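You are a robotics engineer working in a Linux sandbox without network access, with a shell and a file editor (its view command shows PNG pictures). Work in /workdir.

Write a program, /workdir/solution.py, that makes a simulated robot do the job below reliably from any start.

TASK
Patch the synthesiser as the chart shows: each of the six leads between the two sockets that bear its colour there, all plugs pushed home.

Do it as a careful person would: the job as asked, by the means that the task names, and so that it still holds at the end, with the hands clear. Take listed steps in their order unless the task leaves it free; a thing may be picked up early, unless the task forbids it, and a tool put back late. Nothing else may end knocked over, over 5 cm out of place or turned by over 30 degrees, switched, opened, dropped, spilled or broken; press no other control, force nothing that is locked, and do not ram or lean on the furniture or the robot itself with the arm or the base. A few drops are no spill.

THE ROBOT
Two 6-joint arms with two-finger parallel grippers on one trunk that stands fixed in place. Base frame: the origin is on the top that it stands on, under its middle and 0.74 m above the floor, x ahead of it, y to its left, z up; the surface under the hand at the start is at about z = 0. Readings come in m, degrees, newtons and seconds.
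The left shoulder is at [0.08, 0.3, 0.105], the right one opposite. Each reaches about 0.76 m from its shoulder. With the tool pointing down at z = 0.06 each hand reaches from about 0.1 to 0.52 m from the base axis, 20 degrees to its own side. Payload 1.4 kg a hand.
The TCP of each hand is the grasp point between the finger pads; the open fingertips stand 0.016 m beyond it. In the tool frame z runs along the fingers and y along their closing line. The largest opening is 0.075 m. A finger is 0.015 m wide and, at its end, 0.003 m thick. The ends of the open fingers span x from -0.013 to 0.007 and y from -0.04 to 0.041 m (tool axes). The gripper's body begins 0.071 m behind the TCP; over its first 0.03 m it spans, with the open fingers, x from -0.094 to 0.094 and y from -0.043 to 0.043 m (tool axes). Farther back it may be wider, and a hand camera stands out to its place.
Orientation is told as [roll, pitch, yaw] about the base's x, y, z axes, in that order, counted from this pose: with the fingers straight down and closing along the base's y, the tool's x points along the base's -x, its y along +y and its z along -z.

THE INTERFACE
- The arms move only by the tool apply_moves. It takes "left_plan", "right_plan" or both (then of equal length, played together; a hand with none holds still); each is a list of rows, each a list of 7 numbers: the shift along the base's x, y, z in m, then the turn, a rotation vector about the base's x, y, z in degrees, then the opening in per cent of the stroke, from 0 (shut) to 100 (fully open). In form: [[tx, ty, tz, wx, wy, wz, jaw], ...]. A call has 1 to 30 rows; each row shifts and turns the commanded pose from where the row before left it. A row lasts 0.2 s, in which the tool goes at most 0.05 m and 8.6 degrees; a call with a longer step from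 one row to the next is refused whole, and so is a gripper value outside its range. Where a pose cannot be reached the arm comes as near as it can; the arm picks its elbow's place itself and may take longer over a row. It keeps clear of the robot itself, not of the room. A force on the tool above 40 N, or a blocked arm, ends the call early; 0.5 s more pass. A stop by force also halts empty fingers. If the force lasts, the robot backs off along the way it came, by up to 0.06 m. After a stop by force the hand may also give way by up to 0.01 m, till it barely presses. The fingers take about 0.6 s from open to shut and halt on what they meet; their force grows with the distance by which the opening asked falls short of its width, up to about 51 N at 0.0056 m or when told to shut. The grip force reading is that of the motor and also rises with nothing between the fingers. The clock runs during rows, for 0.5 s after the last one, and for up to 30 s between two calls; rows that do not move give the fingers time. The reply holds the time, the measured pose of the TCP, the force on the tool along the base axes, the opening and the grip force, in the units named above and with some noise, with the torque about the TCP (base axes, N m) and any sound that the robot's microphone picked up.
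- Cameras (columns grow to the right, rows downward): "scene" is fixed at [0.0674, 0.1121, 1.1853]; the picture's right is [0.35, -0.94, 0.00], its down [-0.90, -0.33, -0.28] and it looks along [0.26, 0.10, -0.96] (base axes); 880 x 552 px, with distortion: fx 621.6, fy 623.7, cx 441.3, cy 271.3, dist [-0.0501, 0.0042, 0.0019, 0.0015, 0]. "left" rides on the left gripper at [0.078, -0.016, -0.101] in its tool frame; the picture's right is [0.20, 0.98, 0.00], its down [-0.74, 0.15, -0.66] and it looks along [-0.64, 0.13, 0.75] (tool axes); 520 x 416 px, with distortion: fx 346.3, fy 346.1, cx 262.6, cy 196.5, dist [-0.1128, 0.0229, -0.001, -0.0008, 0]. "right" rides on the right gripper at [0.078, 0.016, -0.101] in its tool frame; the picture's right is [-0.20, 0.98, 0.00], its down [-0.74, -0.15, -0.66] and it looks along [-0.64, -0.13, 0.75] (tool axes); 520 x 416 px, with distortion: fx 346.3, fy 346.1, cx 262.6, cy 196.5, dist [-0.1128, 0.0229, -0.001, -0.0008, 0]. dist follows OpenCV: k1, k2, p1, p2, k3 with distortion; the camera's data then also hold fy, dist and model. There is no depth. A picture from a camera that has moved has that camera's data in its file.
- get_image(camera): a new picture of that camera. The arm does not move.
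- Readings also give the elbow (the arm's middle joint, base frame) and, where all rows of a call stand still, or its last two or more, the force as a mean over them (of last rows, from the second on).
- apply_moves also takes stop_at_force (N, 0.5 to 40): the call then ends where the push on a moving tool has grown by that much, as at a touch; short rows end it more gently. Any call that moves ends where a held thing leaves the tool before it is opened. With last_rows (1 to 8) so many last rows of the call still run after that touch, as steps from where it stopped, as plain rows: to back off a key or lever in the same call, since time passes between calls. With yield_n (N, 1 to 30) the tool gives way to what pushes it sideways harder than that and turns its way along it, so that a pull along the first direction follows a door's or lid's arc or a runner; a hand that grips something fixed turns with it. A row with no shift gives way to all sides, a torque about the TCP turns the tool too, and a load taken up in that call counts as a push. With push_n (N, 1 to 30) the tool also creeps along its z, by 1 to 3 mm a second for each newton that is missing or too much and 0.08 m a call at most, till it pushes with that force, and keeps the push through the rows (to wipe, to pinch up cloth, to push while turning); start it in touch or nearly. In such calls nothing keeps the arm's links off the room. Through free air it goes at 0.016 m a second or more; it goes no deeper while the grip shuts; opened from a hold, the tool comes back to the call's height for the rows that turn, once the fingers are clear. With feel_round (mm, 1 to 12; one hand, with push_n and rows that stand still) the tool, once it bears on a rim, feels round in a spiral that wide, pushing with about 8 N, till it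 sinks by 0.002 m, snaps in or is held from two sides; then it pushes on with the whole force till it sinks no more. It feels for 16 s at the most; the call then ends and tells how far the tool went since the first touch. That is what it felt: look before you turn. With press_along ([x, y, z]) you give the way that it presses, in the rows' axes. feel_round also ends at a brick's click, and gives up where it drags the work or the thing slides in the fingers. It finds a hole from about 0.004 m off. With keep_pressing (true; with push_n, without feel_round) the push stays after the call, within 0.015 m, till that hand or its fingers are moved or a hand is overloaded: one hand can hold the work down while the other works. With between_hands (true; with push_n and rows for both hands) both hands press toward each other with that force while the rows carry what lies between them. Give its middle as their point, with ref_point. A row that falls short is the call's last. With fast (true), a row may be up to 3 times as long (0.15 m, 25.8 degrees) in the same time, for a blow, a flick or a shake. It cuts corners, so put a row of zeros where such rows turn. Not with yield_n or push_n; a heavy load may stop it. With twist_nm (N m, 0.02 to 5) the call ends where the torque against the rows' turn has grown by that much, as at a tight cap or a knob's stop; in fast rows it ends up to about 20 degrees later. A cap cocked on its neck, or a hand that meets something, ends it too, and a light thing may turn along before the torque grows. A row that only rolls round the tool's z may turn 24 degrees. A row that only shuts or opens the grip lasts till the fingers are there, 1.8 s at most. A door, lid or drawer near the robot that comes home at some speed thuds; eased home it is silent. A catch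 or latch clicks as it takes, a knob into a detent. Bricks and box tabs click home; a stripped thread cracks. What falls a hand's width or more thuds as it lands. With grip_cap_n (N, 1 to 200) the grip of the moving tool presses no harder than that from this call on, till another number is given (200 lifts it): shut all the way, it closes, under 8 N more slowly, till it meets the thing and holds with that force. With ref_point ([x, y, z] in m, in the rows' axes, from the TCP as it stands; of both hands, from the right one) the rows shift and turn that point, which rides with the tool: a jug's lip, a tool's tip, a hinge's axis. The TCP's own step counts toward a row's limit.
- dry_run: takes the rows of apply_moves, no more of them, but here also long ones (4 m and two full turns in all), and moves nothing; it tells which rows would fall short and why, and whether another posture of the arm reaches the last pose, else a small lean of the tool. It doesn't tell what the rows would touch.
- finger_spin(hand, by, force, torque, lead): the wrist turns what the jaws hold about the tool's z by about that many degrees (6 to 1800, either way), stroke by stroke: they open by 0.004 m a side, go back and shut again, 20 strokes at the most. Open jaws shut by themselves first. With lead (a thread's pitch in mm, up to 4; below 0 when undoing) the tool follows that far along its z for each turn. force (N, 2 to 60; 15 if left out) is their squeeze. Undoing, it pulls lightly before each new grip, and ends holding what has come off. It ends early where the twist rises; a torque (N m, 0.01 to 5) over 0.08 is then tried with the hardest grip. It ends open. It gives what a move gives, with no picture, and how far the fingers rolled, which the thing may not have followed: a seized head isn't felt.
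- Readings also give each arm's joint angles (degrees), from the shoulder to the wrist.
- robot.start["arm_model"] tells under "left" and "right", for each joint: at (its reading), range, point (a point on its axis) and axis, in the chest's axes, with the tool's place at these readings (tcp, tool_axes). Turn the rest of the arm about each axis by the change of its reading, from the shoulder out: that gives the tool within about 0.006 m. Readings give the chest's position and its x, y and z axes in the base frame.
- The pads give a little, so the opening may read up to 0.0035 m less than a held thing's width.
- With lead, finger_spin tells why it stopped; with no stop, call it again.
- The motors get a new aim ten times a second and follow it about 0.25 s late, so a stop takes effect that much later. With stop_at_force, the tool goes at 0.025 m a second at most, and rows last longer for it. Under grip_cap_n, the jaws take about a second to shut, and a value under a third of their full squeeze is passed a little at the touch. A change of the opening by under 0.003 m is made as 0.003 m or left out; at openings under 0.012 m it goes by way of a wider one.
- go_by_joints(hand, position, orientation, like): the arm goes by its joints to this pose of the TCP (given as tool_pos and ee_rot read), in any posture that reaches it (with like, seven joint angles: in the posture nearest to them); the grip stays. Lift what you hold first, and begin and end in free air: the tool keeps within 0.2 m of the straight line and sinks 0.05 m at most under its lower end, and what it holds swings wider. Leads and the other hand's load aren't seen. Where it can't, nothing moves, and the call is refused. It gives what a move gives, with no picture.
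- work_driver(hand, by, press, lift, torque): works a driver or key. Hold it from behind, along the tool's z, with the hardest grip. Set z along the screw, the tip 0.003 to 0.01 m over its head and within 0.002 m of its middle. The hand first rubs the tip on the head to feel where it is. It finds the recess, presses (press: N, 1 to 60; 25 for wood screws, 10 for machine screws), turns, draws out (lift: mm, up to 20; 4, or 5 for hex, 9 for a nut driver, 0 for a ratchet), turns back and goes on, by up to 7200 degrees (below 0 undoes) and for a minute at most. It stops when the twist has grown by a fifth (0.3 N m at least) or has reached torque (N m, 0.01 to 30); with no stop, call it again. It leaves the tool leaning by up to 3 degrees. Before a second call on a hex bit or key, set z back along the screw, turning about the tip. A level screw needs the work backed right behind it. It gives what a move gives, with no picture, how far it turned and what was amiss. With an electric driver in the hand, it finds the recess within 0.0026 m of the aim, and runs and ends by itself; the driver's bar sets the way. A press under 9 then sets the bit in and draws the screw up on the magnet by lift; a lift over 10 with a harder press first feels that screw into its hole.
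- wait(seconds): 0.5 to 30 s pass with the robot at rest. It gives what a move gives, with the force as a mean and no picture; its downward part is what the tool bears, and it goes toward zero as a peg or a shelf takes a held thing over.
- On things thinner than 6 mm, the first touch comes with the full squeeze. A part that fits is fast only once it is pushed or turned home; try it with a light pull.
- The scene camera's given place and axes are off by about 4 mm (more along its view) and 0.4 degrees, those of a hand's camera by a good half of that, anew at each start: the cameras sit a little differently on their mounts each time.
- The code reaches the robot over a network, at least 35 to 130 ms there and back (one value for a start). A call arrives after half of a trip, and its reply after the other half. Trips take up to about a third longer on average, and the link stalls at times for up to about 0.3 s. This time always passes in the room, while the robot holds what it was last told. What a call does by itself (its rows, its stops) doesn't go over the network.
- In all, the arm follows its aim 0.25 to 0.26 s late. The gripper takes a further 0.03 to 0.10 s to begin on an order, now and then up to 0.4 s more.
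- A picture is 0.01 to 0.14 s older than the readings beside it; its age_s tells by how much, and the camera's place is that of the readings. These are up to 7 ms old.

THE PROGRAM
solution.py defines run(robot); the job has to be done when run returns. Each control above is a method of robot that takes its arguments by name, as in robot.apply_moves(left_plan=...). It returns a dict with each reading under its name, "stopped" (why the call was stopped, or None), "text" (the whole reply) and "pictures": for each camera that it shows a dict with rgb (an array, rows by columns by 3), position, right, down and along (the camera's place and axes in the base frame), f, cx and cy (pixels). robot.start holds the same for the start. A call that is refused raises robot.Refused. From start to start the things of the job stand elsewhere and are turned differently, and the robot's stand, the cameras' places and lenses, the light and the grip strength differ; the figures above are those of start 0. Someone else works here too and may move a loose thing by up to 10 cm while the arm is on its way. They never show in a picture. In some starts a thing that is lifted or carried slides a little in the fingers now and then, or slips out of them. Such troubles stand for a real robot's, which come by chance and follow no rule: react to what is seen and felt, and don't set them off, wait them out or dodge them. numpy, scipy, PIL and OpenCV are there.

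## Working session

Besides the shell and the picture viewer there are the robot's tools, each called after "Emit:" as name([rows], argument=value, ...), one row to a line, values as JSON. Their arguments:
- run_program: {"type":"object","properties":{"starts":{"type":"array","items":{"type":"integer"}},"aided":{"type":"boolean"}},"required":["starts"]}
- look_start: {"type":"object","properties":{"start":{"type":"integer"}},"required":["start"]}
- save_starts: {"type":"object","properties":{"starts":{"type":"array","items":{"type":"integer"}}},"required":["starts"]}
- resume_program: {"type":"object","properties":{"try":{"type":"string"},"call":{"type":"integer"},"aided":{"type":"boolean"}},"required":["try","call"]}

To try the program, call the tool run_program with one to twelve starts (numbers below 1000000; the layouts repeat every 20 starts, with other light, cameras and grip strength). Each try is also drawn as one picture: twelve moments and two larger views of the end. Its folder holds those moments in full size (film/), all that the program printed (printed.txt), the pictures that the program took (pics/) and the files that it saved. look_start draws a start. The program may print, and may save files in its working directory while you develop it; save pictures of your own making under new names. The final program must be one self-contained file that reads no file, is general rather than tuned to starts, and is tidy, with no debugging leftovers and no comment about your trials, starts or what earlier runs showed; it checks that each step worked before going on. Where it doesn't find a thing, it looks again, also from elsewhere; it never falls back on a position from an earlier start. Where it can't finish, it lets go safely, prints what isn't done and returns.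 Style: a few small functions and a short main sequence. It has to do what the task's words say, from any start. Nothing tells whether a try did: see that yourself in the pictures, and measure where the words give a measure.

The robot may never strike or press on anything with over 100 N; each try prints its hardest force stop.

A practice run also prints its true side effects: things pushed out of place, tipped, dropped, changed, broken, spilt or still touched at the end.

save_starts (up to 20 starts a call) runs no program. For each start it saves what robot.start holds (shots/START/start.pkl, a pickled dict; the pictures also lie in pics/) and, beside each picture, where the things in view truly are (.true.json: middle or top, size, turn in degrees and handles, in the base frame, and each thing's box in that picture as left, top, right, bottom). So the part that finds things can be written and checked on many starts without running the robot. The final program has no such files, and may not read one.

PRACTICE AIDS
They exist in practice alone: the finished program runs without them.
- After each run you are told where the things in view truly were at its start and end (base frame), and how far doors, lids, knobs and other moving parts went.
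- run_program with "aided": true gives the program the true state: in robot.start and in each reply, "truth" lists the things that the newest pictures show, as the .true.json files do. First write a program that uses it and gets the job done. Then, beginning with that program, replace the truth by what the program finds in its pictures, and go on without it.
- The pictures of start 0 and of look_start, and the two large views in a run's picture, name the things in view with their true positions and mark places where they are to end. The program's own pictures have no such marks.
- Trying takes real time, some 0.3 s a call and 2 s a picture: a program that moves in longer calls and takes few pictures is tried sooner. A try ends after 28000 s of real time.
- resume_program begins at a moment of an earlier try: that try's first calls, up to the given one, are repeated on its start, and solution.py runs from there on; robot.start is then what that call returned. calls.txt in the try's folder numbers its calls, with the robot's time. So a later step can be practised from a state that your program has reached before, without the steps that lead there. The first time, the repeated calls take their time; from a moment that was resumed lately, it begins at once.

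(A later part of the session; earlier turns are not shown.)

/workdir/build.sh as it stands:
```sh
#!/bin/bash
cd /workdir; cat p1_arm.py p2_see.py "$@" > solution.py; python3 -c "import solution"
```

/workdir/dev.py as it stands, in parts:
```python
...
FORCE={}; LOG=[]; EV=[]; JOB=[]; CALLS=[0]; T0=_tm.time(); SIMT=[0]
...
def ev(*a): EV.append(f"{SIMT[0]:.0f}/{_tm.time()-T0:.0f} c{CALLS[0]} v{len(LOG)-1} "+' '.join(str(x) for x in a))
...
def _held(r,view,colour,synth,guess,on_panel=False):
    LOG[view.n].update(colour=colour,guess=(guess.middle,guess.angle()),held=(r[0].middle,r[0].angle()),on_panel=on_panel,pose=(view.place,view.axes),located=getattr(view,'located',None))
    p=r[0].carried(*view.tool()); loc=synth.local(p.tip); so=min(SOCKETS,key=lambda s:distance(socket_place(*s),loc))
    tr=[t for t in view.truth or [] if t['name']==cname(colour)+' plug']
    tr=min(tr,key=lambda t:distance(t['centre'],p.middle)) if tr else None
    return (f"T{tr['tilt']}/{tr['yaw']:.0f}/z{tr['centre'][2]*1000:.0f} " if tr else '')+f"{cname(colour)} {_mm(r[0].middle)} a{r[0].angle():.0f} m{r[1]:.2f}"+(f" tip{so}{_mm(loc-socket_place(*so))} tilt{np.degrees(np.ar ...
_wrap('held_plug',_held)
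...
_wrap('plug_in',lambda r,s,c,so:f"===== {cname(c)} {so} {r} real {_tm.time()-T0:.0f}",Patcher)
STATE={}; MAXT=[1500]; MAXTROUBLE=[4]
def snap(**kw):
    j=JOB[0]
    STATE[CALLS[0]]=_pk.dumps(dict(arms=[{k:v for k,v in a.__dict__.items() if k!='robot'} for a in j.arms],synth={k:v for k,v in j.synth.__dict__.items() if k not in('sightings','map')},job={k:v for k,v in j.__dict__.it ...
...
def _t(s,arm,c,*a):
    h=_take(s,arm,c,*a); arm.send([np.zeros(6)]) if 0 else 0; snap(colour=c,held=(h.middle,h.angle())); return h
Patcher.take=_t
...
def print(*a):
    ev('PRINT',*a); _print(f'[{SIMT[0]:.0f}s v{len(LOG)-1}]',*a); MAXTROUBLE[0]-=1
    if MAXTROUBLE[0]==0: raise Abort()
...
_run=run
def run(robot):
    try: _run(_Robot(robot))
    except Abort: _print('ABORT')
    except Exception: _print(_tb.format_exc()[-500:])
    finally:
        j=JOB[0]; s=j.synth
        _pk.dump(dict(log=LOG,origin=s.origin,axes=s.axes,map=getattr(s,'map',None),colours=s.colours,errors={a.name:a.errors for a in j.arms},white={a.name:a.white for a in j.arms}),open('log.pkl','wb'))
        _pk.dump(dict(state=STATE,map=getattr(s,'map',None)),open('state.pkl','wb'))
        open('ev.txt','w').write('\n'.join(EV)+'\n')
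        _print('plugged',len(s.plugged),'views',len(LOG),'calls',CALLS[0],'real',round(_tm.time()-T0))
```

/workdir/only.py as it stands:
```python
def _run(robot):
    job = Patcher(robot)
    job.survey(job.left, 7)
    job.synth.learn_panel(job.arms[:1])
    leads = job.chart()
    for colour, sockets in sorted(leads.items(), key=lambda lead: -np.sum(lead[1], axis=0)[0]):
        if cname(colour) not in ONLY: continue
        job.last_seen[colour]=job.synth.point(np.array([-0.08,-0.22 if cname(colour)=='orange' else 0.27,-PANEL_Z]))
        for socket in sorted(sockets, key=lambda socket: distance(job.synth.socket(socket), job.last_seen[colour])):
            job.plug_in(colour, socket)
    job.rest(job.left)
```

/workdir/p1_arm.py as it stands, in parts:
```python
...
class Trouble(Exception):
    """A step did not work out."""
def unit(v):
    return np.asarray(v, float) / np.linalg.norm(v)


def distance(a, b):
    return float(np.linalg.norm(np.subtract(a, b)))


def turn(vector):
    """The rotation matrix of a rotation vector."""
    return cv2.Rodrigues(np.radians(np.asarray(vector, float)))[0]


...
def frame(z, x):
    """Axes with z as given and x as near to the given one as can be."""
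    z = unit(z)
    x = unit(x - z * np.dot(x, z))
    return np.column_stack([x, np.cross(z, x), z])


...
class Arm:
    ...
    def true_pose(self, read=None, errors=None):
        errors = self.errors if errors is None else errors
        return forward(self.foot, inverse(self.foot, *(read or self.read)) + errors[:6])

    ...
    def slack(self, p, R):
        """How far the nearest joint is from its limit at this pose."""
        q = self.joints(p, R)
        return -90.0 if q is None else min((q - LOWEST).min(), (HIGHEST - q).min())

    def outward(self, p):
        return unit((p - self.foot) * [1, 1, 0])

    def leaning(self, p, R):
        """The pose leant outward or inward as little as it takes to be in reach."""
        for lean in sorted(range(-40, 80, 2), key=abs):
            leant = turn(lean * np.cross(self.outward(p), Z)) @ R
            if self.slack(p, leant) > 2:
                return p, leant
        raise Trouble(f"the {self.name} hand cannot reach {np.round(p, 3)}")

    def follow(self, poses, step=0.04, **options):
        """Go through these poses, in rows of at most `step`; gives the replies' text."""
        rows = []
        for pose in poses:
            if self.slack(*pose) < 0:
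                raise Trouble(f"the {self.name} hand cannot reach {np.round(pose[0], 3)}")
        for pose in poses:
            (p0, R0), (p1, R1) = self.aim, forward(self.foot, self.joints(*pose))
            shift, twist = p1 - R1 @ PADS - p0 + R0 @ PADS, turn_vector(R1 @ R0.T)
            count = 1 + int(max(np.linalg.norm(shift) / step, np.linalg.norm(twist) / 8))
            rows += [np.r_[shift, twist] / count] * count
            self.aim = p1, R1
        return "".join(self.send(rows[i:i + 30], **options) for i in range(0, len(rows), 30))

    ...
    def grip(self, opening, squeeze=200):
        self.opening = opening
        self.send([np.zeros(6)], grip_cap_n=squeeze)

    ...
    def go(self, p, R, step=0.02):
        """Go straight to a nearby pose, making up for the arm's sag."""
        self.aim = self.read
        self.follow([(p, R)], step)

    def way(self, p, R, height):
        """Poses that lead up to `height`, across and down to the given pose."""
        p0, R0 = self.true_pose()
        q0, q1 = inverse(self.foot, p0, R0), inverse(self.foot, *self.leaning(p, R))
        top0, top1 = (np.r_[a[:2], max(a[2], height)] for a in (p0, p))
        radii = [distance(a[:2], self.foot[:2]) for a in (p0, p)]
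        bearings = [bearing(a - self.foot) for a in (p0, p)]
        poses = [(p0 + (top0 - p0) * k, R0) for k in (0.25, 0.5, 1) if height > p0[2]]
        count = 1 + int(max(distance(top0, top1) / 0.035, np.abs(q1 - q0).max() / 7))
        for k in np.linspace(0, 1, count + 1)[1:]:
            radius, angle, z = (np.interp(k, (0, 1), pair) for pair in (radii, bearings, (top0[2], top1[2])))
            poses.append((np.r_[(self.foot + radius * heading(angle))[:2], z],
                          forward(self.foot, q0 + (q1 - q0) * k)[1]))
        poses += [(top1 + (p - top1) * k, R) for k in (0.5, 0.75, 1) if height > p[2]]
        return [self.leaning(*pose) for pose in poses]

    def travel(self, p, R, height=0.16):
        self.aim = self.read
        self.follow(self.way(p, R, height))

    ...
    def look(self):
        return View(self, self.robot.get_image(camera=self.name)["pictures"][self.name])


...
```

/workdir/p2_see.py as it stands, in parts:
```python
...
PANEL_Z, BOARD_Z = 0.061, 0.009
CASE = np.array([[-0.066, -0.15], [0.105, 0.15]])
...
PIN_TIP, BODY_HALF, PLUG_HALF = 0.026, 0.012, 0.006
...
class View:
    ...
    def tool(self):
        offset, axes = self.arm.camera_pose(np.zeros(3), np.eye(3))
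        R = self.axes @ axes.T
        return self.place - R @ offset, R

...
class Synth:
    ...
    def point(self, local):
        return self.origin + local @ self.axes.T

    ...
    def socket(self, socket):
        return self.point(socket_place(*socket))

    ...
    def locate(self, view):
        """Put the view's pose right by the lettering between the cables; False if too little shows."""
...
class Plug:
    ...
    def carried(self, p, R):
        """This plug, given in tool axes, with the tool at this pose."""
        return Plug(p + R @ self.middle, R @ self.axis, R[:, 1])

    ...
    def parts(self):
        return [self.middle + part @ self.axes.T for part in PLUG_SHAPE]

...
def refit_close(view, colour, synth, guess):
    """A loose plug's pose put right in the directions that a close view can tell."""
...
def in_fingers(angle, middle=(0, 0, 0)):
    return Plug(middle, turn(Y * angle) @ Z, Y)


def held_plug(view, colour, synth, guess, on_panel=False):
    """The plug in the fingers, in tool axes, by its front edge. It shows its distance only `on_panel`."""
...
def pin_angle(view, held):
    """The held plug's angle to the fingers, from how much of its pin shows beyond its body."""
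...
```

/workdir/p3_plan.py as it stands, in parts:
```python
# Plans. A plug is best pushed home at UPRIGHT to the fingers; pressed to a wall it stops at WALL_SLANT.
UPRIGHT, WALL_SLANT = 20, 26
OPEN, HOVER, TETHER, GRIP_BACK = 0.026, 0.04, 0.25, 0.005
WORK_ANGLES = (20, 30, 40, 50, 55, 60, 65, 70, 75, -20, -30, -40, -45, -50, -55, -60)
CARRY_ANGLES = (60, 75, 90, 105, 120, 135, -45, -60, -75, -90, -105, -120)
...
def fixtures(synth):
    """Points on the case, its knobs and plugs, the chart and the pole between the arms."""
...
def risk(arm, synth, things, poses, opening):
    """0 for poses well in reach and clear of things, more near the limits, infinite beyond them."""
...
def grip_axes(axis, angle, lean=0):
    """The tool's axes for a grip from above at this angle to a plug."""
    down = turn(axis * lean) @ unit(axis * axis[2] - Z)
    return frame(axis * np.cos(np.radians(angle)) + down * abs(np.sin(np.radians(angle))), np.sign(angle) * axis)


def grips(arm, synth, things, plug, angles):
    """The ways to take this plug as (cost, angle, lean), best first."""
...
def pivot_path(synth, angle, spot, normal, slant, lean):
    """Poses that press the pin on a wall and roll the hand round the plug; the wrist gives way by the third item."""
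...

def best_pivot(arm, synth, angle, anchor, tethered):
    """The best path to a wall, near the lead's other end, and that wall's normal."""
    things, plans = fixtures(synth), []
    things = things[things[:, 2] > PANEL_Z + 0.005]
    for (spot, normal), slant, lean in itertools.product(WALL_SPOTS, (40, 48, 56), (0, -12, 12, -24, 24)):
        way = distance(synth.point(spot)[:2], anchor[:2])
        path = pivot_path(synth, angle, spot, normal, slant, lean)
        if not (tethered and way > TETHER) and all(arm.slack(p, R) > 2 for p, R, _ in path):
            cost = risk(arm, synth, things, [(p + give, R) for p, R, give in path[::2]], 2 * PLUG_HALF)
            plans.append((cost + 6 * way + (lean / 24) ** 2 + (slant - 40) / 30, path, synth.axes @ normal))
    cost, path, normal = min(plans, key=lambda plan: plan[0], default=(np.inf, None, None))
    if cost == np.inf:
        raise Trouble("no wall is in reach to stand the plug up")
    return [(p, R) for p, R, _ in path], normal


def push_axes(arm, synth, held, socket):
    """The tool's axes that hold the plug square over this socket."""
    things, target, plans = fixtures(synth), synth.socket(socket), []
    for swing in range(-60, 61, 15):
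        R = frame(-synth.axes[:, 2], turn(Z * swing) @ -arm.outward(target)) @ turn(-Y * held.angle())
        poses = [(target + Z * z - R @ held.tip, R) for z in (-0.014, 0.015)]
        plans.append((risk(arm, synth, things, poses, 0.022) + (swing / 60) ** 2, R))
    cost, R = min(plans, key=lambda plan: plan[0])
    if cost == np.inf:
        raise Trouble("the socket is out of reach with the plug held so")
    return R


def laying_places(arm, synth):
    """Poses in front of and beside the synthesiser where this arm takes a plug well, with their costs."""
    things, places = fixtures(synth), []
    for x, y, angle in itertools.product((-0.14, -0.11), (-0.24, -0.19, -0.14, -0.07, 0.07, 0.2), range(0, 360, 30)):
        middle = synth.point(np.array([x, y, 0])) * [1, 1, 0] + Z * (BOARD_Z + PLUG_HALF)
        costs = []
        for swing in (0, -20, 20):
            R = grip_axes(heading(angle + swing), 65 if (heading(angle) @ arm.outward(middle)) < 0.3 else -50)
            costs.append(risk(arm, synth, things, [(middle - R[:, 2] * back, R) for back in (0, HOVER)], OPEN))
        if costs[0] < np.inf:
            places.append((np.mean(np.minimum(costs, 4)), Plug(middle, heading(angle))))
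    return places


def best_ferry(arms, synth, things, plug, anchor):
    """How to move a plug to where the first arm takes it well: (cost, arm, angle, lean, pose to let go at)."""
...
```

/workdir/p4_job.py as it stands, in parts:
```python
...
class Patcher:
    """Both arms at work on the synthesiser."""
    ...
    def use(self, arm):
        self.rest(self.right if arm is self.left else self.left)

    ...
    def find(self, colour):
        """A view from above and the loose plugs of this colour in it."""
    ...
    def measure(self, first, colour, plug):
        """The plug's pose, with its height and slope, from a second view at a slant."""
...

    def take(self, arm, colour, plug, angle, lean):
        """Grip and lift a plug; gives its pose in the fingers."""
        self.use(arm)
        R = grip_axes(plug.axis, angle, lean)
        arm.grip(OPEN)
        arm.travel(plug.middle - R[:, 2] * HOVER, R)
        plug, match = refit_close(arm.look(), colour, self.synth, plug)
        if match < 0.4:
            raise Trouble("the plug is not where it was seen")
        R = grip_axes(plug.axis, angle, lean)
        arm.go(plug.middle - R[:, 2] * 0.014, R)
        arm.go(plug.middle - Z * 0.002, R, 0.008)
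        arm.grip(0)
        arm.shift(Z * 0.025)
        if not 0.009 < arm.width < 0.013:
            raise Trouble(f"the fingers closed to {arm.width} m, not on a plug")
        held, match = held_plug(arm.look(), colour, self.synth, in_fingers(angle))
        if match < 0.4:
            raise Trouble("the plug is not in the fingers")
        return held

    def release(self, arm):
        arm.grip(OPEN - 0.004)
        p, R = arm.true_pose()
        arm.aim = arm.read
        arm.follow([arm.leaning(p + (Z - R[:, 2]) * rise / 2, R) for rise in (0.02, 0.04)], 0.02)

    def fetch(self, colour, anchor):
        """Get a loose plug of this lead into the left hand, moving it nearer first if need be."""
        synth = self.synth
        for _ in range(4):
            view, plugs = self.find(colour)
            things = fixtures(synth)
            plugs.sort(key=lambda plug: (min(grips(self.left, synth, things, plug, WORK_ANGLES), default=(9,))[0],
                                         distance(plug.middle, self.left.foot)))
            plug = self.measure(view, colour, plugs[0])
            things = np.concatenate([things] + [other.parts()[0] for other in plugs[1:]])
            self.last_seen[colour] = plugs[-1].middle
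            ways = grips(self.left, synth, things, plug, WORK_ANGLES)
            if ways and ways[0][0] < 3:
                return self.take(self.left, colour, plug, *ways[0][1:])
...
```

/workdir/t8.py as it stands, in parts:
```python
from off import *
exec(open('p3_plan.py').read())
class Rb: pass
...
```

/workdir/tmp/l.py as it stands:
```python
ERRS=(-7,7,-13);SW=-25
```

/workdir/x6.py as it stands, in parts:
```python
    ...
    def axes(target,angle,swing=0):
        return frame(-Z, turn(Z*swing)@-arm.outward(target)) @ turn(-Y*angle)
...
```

View /workdir/tmp/s.png

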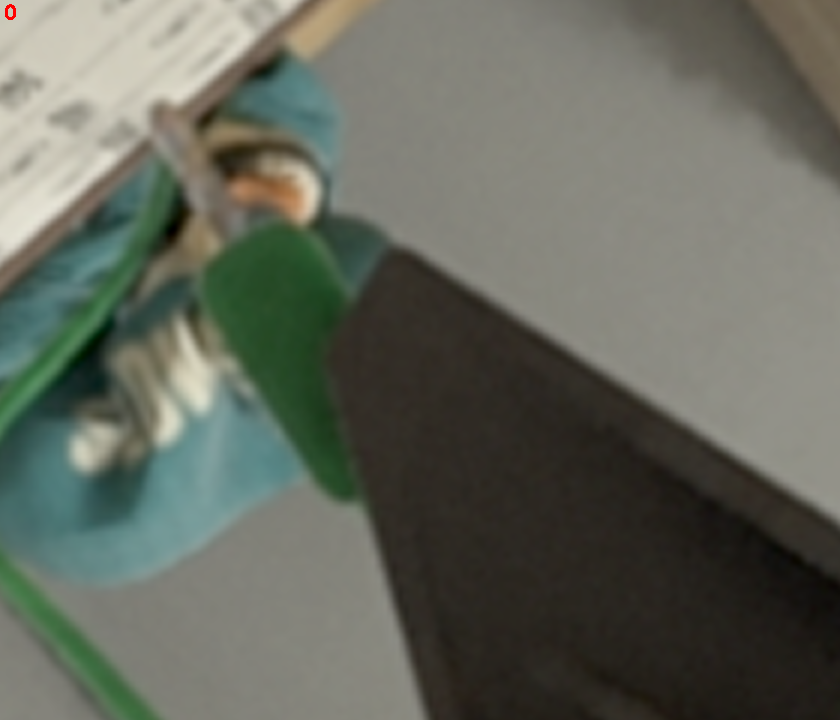

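```bash
cd /workdir && cp p4_job.py tmp/p4_old.py && python3 - <<'EOF'
import re
s=open('p4_job.py').read()
a=s.index('    def take('); b=s.index('def run(robot)')
new='''    def take(self, arm, colour, plug, angle, lean):
        """Grip a plug at this angle to the fingers and lift it."""
        self.use(arm)
        R = grip_axes(plug.axis, angle, lean)
        arm.grip(OPEN)
        arm.travel(plug.middle - R[:, 2] * HOVER, R)
        plug, match = refit_close(arm.look(), colour, self.synth, plug)
        if match < 0.4:
            raise Trouble("the plug is not where it was seen")
        if arm.slack(plug.middle, grip_axes(plug.axis, angle, lean)) > 2:
            R = grip_axes(plug.axis, angle, lean)
        arm.go(plug.middle - R[:, 2] * 0.014, R)
        arm.go(plug.middle - Z * 0.002, R, 0.008)
        arm.grip(0)
        arm.shift(Z * 0.025)
        if not 0.009 < arm.width < 0.013:
            raise Trouble(f"the fingers closed to {arm.width} m, not on a plug")
        return angle

    def release(self, arm):
        arm.grip(OPEN - 0.004)
        p, R = arm.true_pose()
        arm.aim = arm.read
        arm.follow([arm.reachable(p + (Z - R[:, 2]) * rise / 2, R) for rise in (0.02, 0.04)], 0.02)

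    def fetch(self, colour, anchor):
        """Get a loose plug of this lead into the left hand, moving it nearer first if need be."""
        synth = self.synth
        for _ in range(4):
            view, plugs = self.find(colour)
            things = fixtures(synth)
            plugs.sort(key=lambda plug: (min(grips(self.left, synth, things, plug, WORK_ANGLES), default=(9,))[0],
                                         distance(plug.middle, self.left.foot)))
            plug = self.measure(view, colour, plugs[0])
            things = np.concatenate([things] + [other.parts()[0] for other in plugs[1:]])
            self.last_seen[colour] = plugs[-1].middle
            ways = grips(self.left, synth, things, plug, WORK_ANGLES)
            if ways and ways[0][0] < 3:
                return self.take(self.left, colour, plug, *ways[0][1:])
            cost, *plan = best_ferry(self.arms, synth, things, plug, anchor)
            if cost == np.inf and ways:
                return self.take(self.left, colour, plug, *ways[0][1:])
            if cost == np.inf:
                raise Trouble("neither hand can get at the plug")
            arm, angle, lean, (p, R) = plan
            self.take(arm, colour, plug, angle, lean)
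            arm.travel(p + Z * 0.02, R, 0.1)
            arm.go(p, R, 0.008)
            self.release(arm)
            self.last_seen[colour] = p
        raise Trouble("the plug does not stay where it is laid")

    def pivot(self, angle, anchor):
        """Turn the plug in the loosened left fingers by pressing its pin on a wall."""
        arm = self.left
        path, normal = best_pivot(arm, self.synth, angle, anchor)
        arm.travel(*path[0])
        arm.go(*path[0])
        arm.grip(0, 1)
        arm.follow(path[1:], 0.004)
        arm.grip(0)
        arm.shift(normal * 0.04)

    def inspect(self, colour, held, anchor):
        """The plug's pose in the left fingers; its bright pin shows against the dark front wall."""
        arm, synth = self.left, self.synth
        for pose in showing_poses(arm, synth, held, anchor)[:3]:
            arm.travel(*pose)
            view = arm.look()
            held, match = held_plug(view, colour, synth, held)
            if match < 0.4:
                raise Trouble("the plug is not in the fingers")
            angle = pin_angle(view, held)
            if angle is not None:
                return held_plug(view, colour, synth, in_fingers(angle, held.middle))[0]
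        return held

    def stand_up(self, colour, angle, anchor):
        """Turn the plug in the left fingers till it is nearly in line with them."""
        held = in_fingers(angle)
        for _ in range(3):
            if abs(held.angle() - UPRIGHT) > LEEWAY:
                self.pivot(held.angle(), anchor)
                held = in_fingers(UPRIGHT, PIVOT_SLIDE * np.sign(held.angle() - UPRIGHT))
            held = self.inspect(colour, held, anchor)
            if abs(held.angle() - UPRIGHT) <= LEEWAY:
                return held
        raise Trouble("the plug does not turn in the fingers")

    def sight_tip(self, colour, held, on_panel=False):
        """The plug in the left fingers and the place of its pin's tip, by the panel's lettering."""
        view = self.left.look()
        self.synth.locate(view)
        held, match = held_plug(view, colour, self.synth, held, on_panel)
        if match < 0.4:
            raise Trouble("the plug is not in the fingers")
        return held, held.carried(*view.tool()).tip

    def steer(self, colour, held, target):
        """Bring the pin down on `target`, correcting the way by sight, and press lightly."""
        arm = self.left
        for height in (0.004, 0.002, None):
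            held, tip = self.sight_tip(colour, held)
            if height is None or distance(tip[:2], target[:2]) < 0.0008 and tip[2] < target[2] + 0.006:
                break
            arm.shift(target + Z * height - tip)
        arm.shift(target - Z * 0.01 - tip, 0.003)
        return held

    def rock(self, held, load, tilts, done):
        """Push the pin down by `load` beyond where it is, at one tilt after another, till `done`."""
        arm = self.left
        p, R = arm.true_pose(arm.aim)
        spot = (p + R @ held.tip)[:2]
        for tilt in tilts:
            tilted = R @ turn(Y * tilt)
            pose = np.r_[spot, held.carried(*arm.true_pose()).tip[2] - load] - tilted @ held.tip, tilted
            if arm.slack(*pose) > 0 and done(arm.follow([pose], 0.004)):
                return True
        return False

    def push_home(self, colour, held, socket):
        """Touch the panel to learn where the pin's tip is, set it in the socket and push till it snaps."""
        arm, synth = self.left, self.synth
        target, R = synth.socket(socket), push_axes(arm, synth, held, socket)
        beside = target + R[:, 1] * 0.011
        arm.travel(beside + Z * 0.012 - R @ held.tip, R)
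        arm.go(beside - Z * 0.012 - R @ held.tip, R, 0.005)
        held, tip = self.sight_tip(colour, held, on_panel=True)
        for offset in (0.0005, 0.0005, -0.0015, 0.002, -0.003, 0.0035):
            R = push_axes(arm, synth, held, socket)
            aim = target + unit(R[:, 0] * [1, 1, 0]) * offset
            arm.go(arm.true_pose()[0] + Z * 0.008, arm.true_pose()[1])
            arm.go(aim + Z * 0.005 - R @ held.tip, R)
            held = self.steer(colour, held, aim)
            if self.rock(held, PUSH, (0, 0), snapped):
                return
            if self.sight_tip(colour, held)[1][2] > target[2] - 0.002:
                held, tip = self.sight_tip(colour, held, on_panel=True)
            elif self.rock(held, PUSH, ROCKING, snapped):
                return
            elif not self.rock(held, -PULL, ROCKING, lambda _: held.carried(*arm.true_pose()).tip[2] > target[2] + 0.003):
                self.release(arm)
                raise Trouble("the plug sticks half way")
        raise Trouble("the pin did not go into the socket")

    def set_down(self):
        """Let go of whatever a hand holds, just above the board."""
        for arm in self.arms:
            if arm.opening == 0 and arm.width > 0.003 and arm.true_pose()[0][2] > 0.05:
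                p, R = arm.true_pose()
                spot = min((self.synth.point(np.array([-0.11, y, BOARD_Z - PANEL_Z + 0.03])) for y in (-0.2, -0.1, 0, 0.1, 0.2)),
                           key=lambda spot: distance(spot, p) + max(0, 0.3 - distance(spot, arm.foot)) * 3)
                arm.travel(*arm.reachable(spot, frame(-Z, -arm.outward(spot))))
            if arm.opening == 0:
                self.release(arm)

    def plug_in(self, colour, socket):
        synth, arm = self.synth, self.left
        anchor = next((synth.socket(other) for other, c in synth.plugged.items() if c == colour), None)
        for _ in range(5):
            try:
                held = self.stand_up(colour, self.fetch(colour, anchor), anchor)
                self.push_home(colour, held, socket)
                synth.plugged[socket] = colour
                arm.shift(Z * (arm.read[0][2] - arm.aim[0][2] - 0.002))
                self.release(arm)
                way = self.last_seen[colour] - synth.socket(socket)
                self.last_seen[colour] -= way * [1, 1, 0] * max(0, 1 - 0.2 / np.linalg.norm(way))
                return True
            except Trouble as trouble:
                print(f"Socket {socket}: {trouble}.")
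                self.set_down()
        return False


def snapped(text):
    return "snap" in text


'''
open('p4_job.py','w').write(s[:a]+new+s[b:])

s=open('p3_plan.py').read()
s=s.replace('''UPRIGHT, WALL_SLANT = 20, 26
OPEN, HOVER, TETHER, GRIP_BACK = 0.026, 0.04, 0.25, 0.005
''','''UPRIGHT, LEEWAY, WALL_SLANT = 20, 13, 26
OPEN, HOVER, TETHER, PUSH, PULL = 0.026, 0.04, 0.25, 0.022, 0.014
PIVOT_SLIDE = np.array([-0.006, 0, 0.004])
ROCKING = np.interp(range(1, 29), (0, 2, 7, 14, 23, 28), (0, -5, 7.5, -10, 12.5, 0))
''')
s=s.replace('''def best_pivot(arm, synth, angle, anchor, tethered):
    """The best path to a wall, near the lead's other end, and that wall's normal."""
    things, plans = fixtures(synth), []
''','''def detour(arm, spot, anchor):
    """The cost of carrying a plug to this spot when the lead's other end is at `anchor`, or is loose."""
    tied = 0 if anchor is None else distance(spot[:2], anchor[:2])
    return np.inf if tied > TETHER else 3 * tied + 4 * distance(spot[:2], arm.true_pose()[0][:2])


def best_pivot(arm, synth, angle, anchor):
    """The best path to a wall and that wall's normal."""
    things, plans = fixtures(synth), []
''')
s=s.replace('''        way = distance(synth.point(spot)[:2], anchor[:2])
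        path = pivot_path(synth, angle, spot, normal, slant, lean)
        if not (tethered and way > TETHER) and all''','''        way, path = detour(arm, synth.point(spot), anchor), pivot_path(synth, angle, spot, normal, slant, lean)
        if way < np.inf and all''')
s=s.replace("cost + 6 * way +","cost + way +")
a=s.index('def push_axes'); b=s.index('def laying_places')
s=s[:a]+'''def showing_poses(arm, synth, held, anchor):
    """Poses that put the front wall behind the pin, best first."""
    things, plans = fixtures(synth), []
    for y in (-0.115, -0.07, -0.025, 0.11):
        tip = synth.point(np.array([CASE[0, 0] - 0.02, y, -0.012]))
        options = []
        for swing in range(-45, 46, 15):
            R = synth.axes @ frame(-Z, turn(Z * swing) @ -X) @ turn(-Y * UPRIGHT)
            pose = tip - R @ held.tip, R
            options.append((risk(arm, synth, things, [pose], 2 * PLUG_HALF) + (swing / 45) ** 2, pose))
        cost, pose = min(options, key=lambda option: option[0])
        plans.append((cost + detour(arm, tip, anchor), pose))
    return [pose for cost, pose in sorted(plans, key=lambda plan: plan[0]) if cost < np.inf]


def push_axes(arm, synth, held, socket):
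    """The tool's axes that hold the plug square over this socket, with room to push and rock it."""
    things, target, plans = fixtures(synth), synth.socket(socket), []
    for swing in range(-90, 91, 15):
        R = frame(-synth.axes[:, 2], turn(Z * swing) @ -arm.outward(target)) @ turn(-Y * held.angle())
        poses = [(target + Z * z - R @ held.tip, R) for z in (-0.014, 0.015)]
        room = min(arm.slack(target - Z * (PUSH + 0.01) - tilted @ held.tip, tilted)
                   for tilted in (R @ turn(Y * tilt) for tilt in (-6, 6)))
        plans.append((risk(arm, synth, things, poses, 0.022) + max(0, 1 - room / 2) + (swing / 60) ** 2, R))
    cost, R = min(plans, key=lambda plan: plan[0])
    if cost == np.inf:
        raise Trouble("the socket is out of reach with the plug held so")
    return R


'''+s[b:]
open('p3_plan.py','w').write(s)

s=open('p1_arm.py').read()
a=s.index('    def leaning'); b=s.index('    def follow')
s=s[:a]+'''    def reachable(self, p, R):
        """The pose leant, and if need be moved, outward or inward as little as it takes to be in reach."""
        out = self.outward(p)
        for shift, lean in itertools.product((0, 0.03, -0.03, 0.06, -0.06, 0.1), sorted(range(-40, 80, 2), key=abs)):
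            pose = p + out * shift, turn(lean * np.cross(out, Z)) @ R
            if self.slack(*pose) > 2:
                return pose
        raise Trouble(f"the {self.name} hand cannot reach {np.round(p, 3)}")

'''+s[b:]
s=s.replace('self.leaning(','self.reachable(')
open('p1_arm.py','w').write(s)

s=open('dev.py').read()
s=s.replace("snap(colour=c,held=(h.middle,h.angle())); return h","snap(colour=c,angle=h); return h")
s=s.replace("STATE={};","""_rock=Patcher.rock
def _r(s,held,load,tilts,done):
    out=[]; a=s.left; z0=held.carried(*a.true_pose()).tip[2]-s.synth.origin[2]
    def d(t):
        r=done(t); out.append(f"{(held.carried(*a.true_pose()).tip[2]-s.synth.origin[2])*1000:.1f}/{FORCE['left'][2]:.0f}"); return r
    r=_rock(s,held,load,tilts,d); ev('rock',load,f'{z0*1000:.1f}:',' '.join(out),r); return r
Patcher.rock=_r
STATE={};""")
s=s.replace("p=r[0].carried(*view.tool());","P_,R_=view.tool(); p=r[0].carried(P_,R_);")
s=s.replace("""(f"T{tr['tilt']}/{tr['yaw']:.0f}/z{tr['centre'][2]*1000:.0f} " if tr else '')""","""(f"T{tr['tilt']}/{tr['yaw']:.0f}/z{tr['centre'][2]*1000:.0f} lean{np.degrees(np.arctan2(-R_[2,0],-R_[2,2])):.0f} " if tr else '')""")
open('dev.py','w').write(s)
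EOF
echo "ONLY=('green','yellow','orange')" > tmp/l.py; ./build.sh p3_plan.py p4_job.py dev.py only.py tmp/l.py
```

```text
(no output)
```

Emit:
run_program(starts=[3,18], aided=true)

```text
start 3: the program ran to its end; ended at 529 s after 359 calls; force stops 0; side effects: patch lead orange b is still touched; picture: runs/029_start3/film.png
truly, at the start (base frame, m): red lead middle [0.469, -0.249, 0.003]; red plug middle [0.36, -0.244, 0.006], turned 97.0 degrees; red plug middle [0.364, -0.279, 0.006], turned 97.0 degrees; yellow lead middle [0.31, 0.45, 0.012]; yellow plug middle [0.203, 0.467, 0.015], turned 90.0 degrees; yellow plug middle [0.203, 0.433, 0.015], turned 90.0 degrees; blue lead middle [0.499, -0.32, 0.003]; blue plug middle [0.391, -0.316, 0.006], turned 97.0 degrees; blue plug middle [0.395, -0.351, 0.006], turned 97.0 degrees; green lead middle [0.31, 0.38, 0.012]; green plug middle [0.203, 0.397, 0.015], turned 90.0 degrees; purple lead middle [0.511, -0.45, 0.003]; purple plug middle [0.419, -0.392, 0.006], turned 67.0 degrees; purple plug middle [0.406, -0.425, 0.006], turned 67.0 degrees; orange lead middle [0.31, -0.08, 0.012]; orange plug middle [0.203, -0.063, 0.015], turned 90.0 degrees
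truly, at the end (base frame, m): red lead middle [0.469, -0.249, 0.003]; red plug middle [0.36, -0.244, 0.006], turned 97.0 degrees; red plug middle [0.364, -0.279, 0.006], turned 97.0 degrees; yellow lead middle [0.31, 0.45, 0.012]; blue lead middle [0.499, -0.32, 0.003]; blue plug middle [0.391, -0.316, 0.006], turned 97.0 degrees; blue plug middle [0.395, -0.351, 0.006], turned 97.0 degrees; green lead middle [0.311, 0.38, 0.012]; green plug middle [0.203, 0.397, 0.015], turned 90.0 degrees; purple lead middle [0.511, -0.45, 0.003]; purple plug middle [0.419, -0.392, 0.006], turned 67.0 degrees; purple plug middle [0.406, -0.425, 0.006], turned 67.0 degrees; orange lead middle [0.146, 0.116, 0.091]; orange plug middle [0.222, 0.121, 0.015], turned 13.0 degrees; orange plug middle [0.228, 0.069, 0.075], turned 91.0 degrees; synthesiser board middle [0.308, 0.14, 0.005], turned -90.0 degrees
[199s v34] Socket (5, 0): the plug sticks half way.
[366s v55] Socket (5, 0): the plug sticks half way.
[445s v61] Socket (5, 0): the fingers closed to 0.0155 m, not on a plug.
[529s v67] Socket (5, 0): the plug does not turn in the fingers.
ABORT
plugged 0 views 68 calls 359 real 719

start 18: the program ran to its end; ended at 450 s after 235 calls; force stops 0; side effects: patch lead orange a is still touched; picture: runs/029_start18/film.png
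truly, at the start (base frame, m): red lead middle [0.491, -0.19, 0.003]; red plug middle [0.383, -0.188, 0.006], turned 98.0 degrees; red plug middle [0.388, -0.223, 0.006], turned 98.0 degrees; yellow lead middle [0.339, 0.502, 0.012]; yellow plug middle [0.232, 0.517, 0.015], turned 91.0 degrees; yellow plug middle [0.232, 0.482, 0.015], turned 91.0 degrees; blue lead middle [0.581, -0.237, 0.003]; blue plug middle [0.474, -0.258, 0.006], turned 111.0 degrees; blue plug middle [0.487, -0.291, 0.006], turned 111.0 degrees; green lead middle [0.34, 0.432, 0.012]; green plug middle [0.233, 0.447, 0.015], turned 91.0 degrees; green plug middle [0.233, 0.412, 0.015], turned 91.0 degrees; purple lead middle [0.603, -0.427, 0.003]; purple plug middle [0.515, -0.363, 0.006], turned 63.0 degrees; purple plug middle [0.5, -0.394, 0.006], turned 63.0 degrees; orange lead middle [0.349, -0.028, 0.012]
truly, at the end (base frame, m): red lead middle [0.491, -0.19, 0.003]; red plug middle [0.383, -0.188, 0.006], turned 98.0 degrees; red plug middle [0.388, -0.223, 0.006], turned 98.0 degrees; yellow lead middle [0.339, 0.502, 0.012]; yellow plug middle [0.232, 0.517, 0.015], turned 91.0 degrees; yellow plug middle [0.232, 0.483, 0.015], turned 91.0 degrees; blue lead middle [0.581, -0.237, 0.003]; blue plug middle [0.474, -0.258, 0.006], turned 111.0 degrees; blue plug middle [0.487, -0.291, 0.006], turned 111.0 degrees; green lead middle [0.34, 0.432, 0.012]; green plug middle [0.233, 0.447, 0.015], turned 92.0 degrees; green plug middle [0.234, 0.412, 0.015], turned 90.0 degrees; purple lead middle [0.603, -0.427, 0.003]; purple plug middle [0.515, -0.363, 0.006], turned 63.0 degrees; purple plug middle [0.5, -0.394, 0.006], turned 63.0 degrees; orange lead middle [0.309, 0.086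, 0.086]
[275s v29] Socket (4, 2): the plug does not turn in the fingers.
[346s v35] Socket (4, 2): the fingers closed to 0.0145 m, not on a plug.
[372s v38] Socket (4, 2): the fingers closed to 0.0149 m, not on a plug.
[450s v44] Socket (4, 2): the plug does not turn in the fingers.
ABORT
plugged 1 views 45 calls 235 real 517
```

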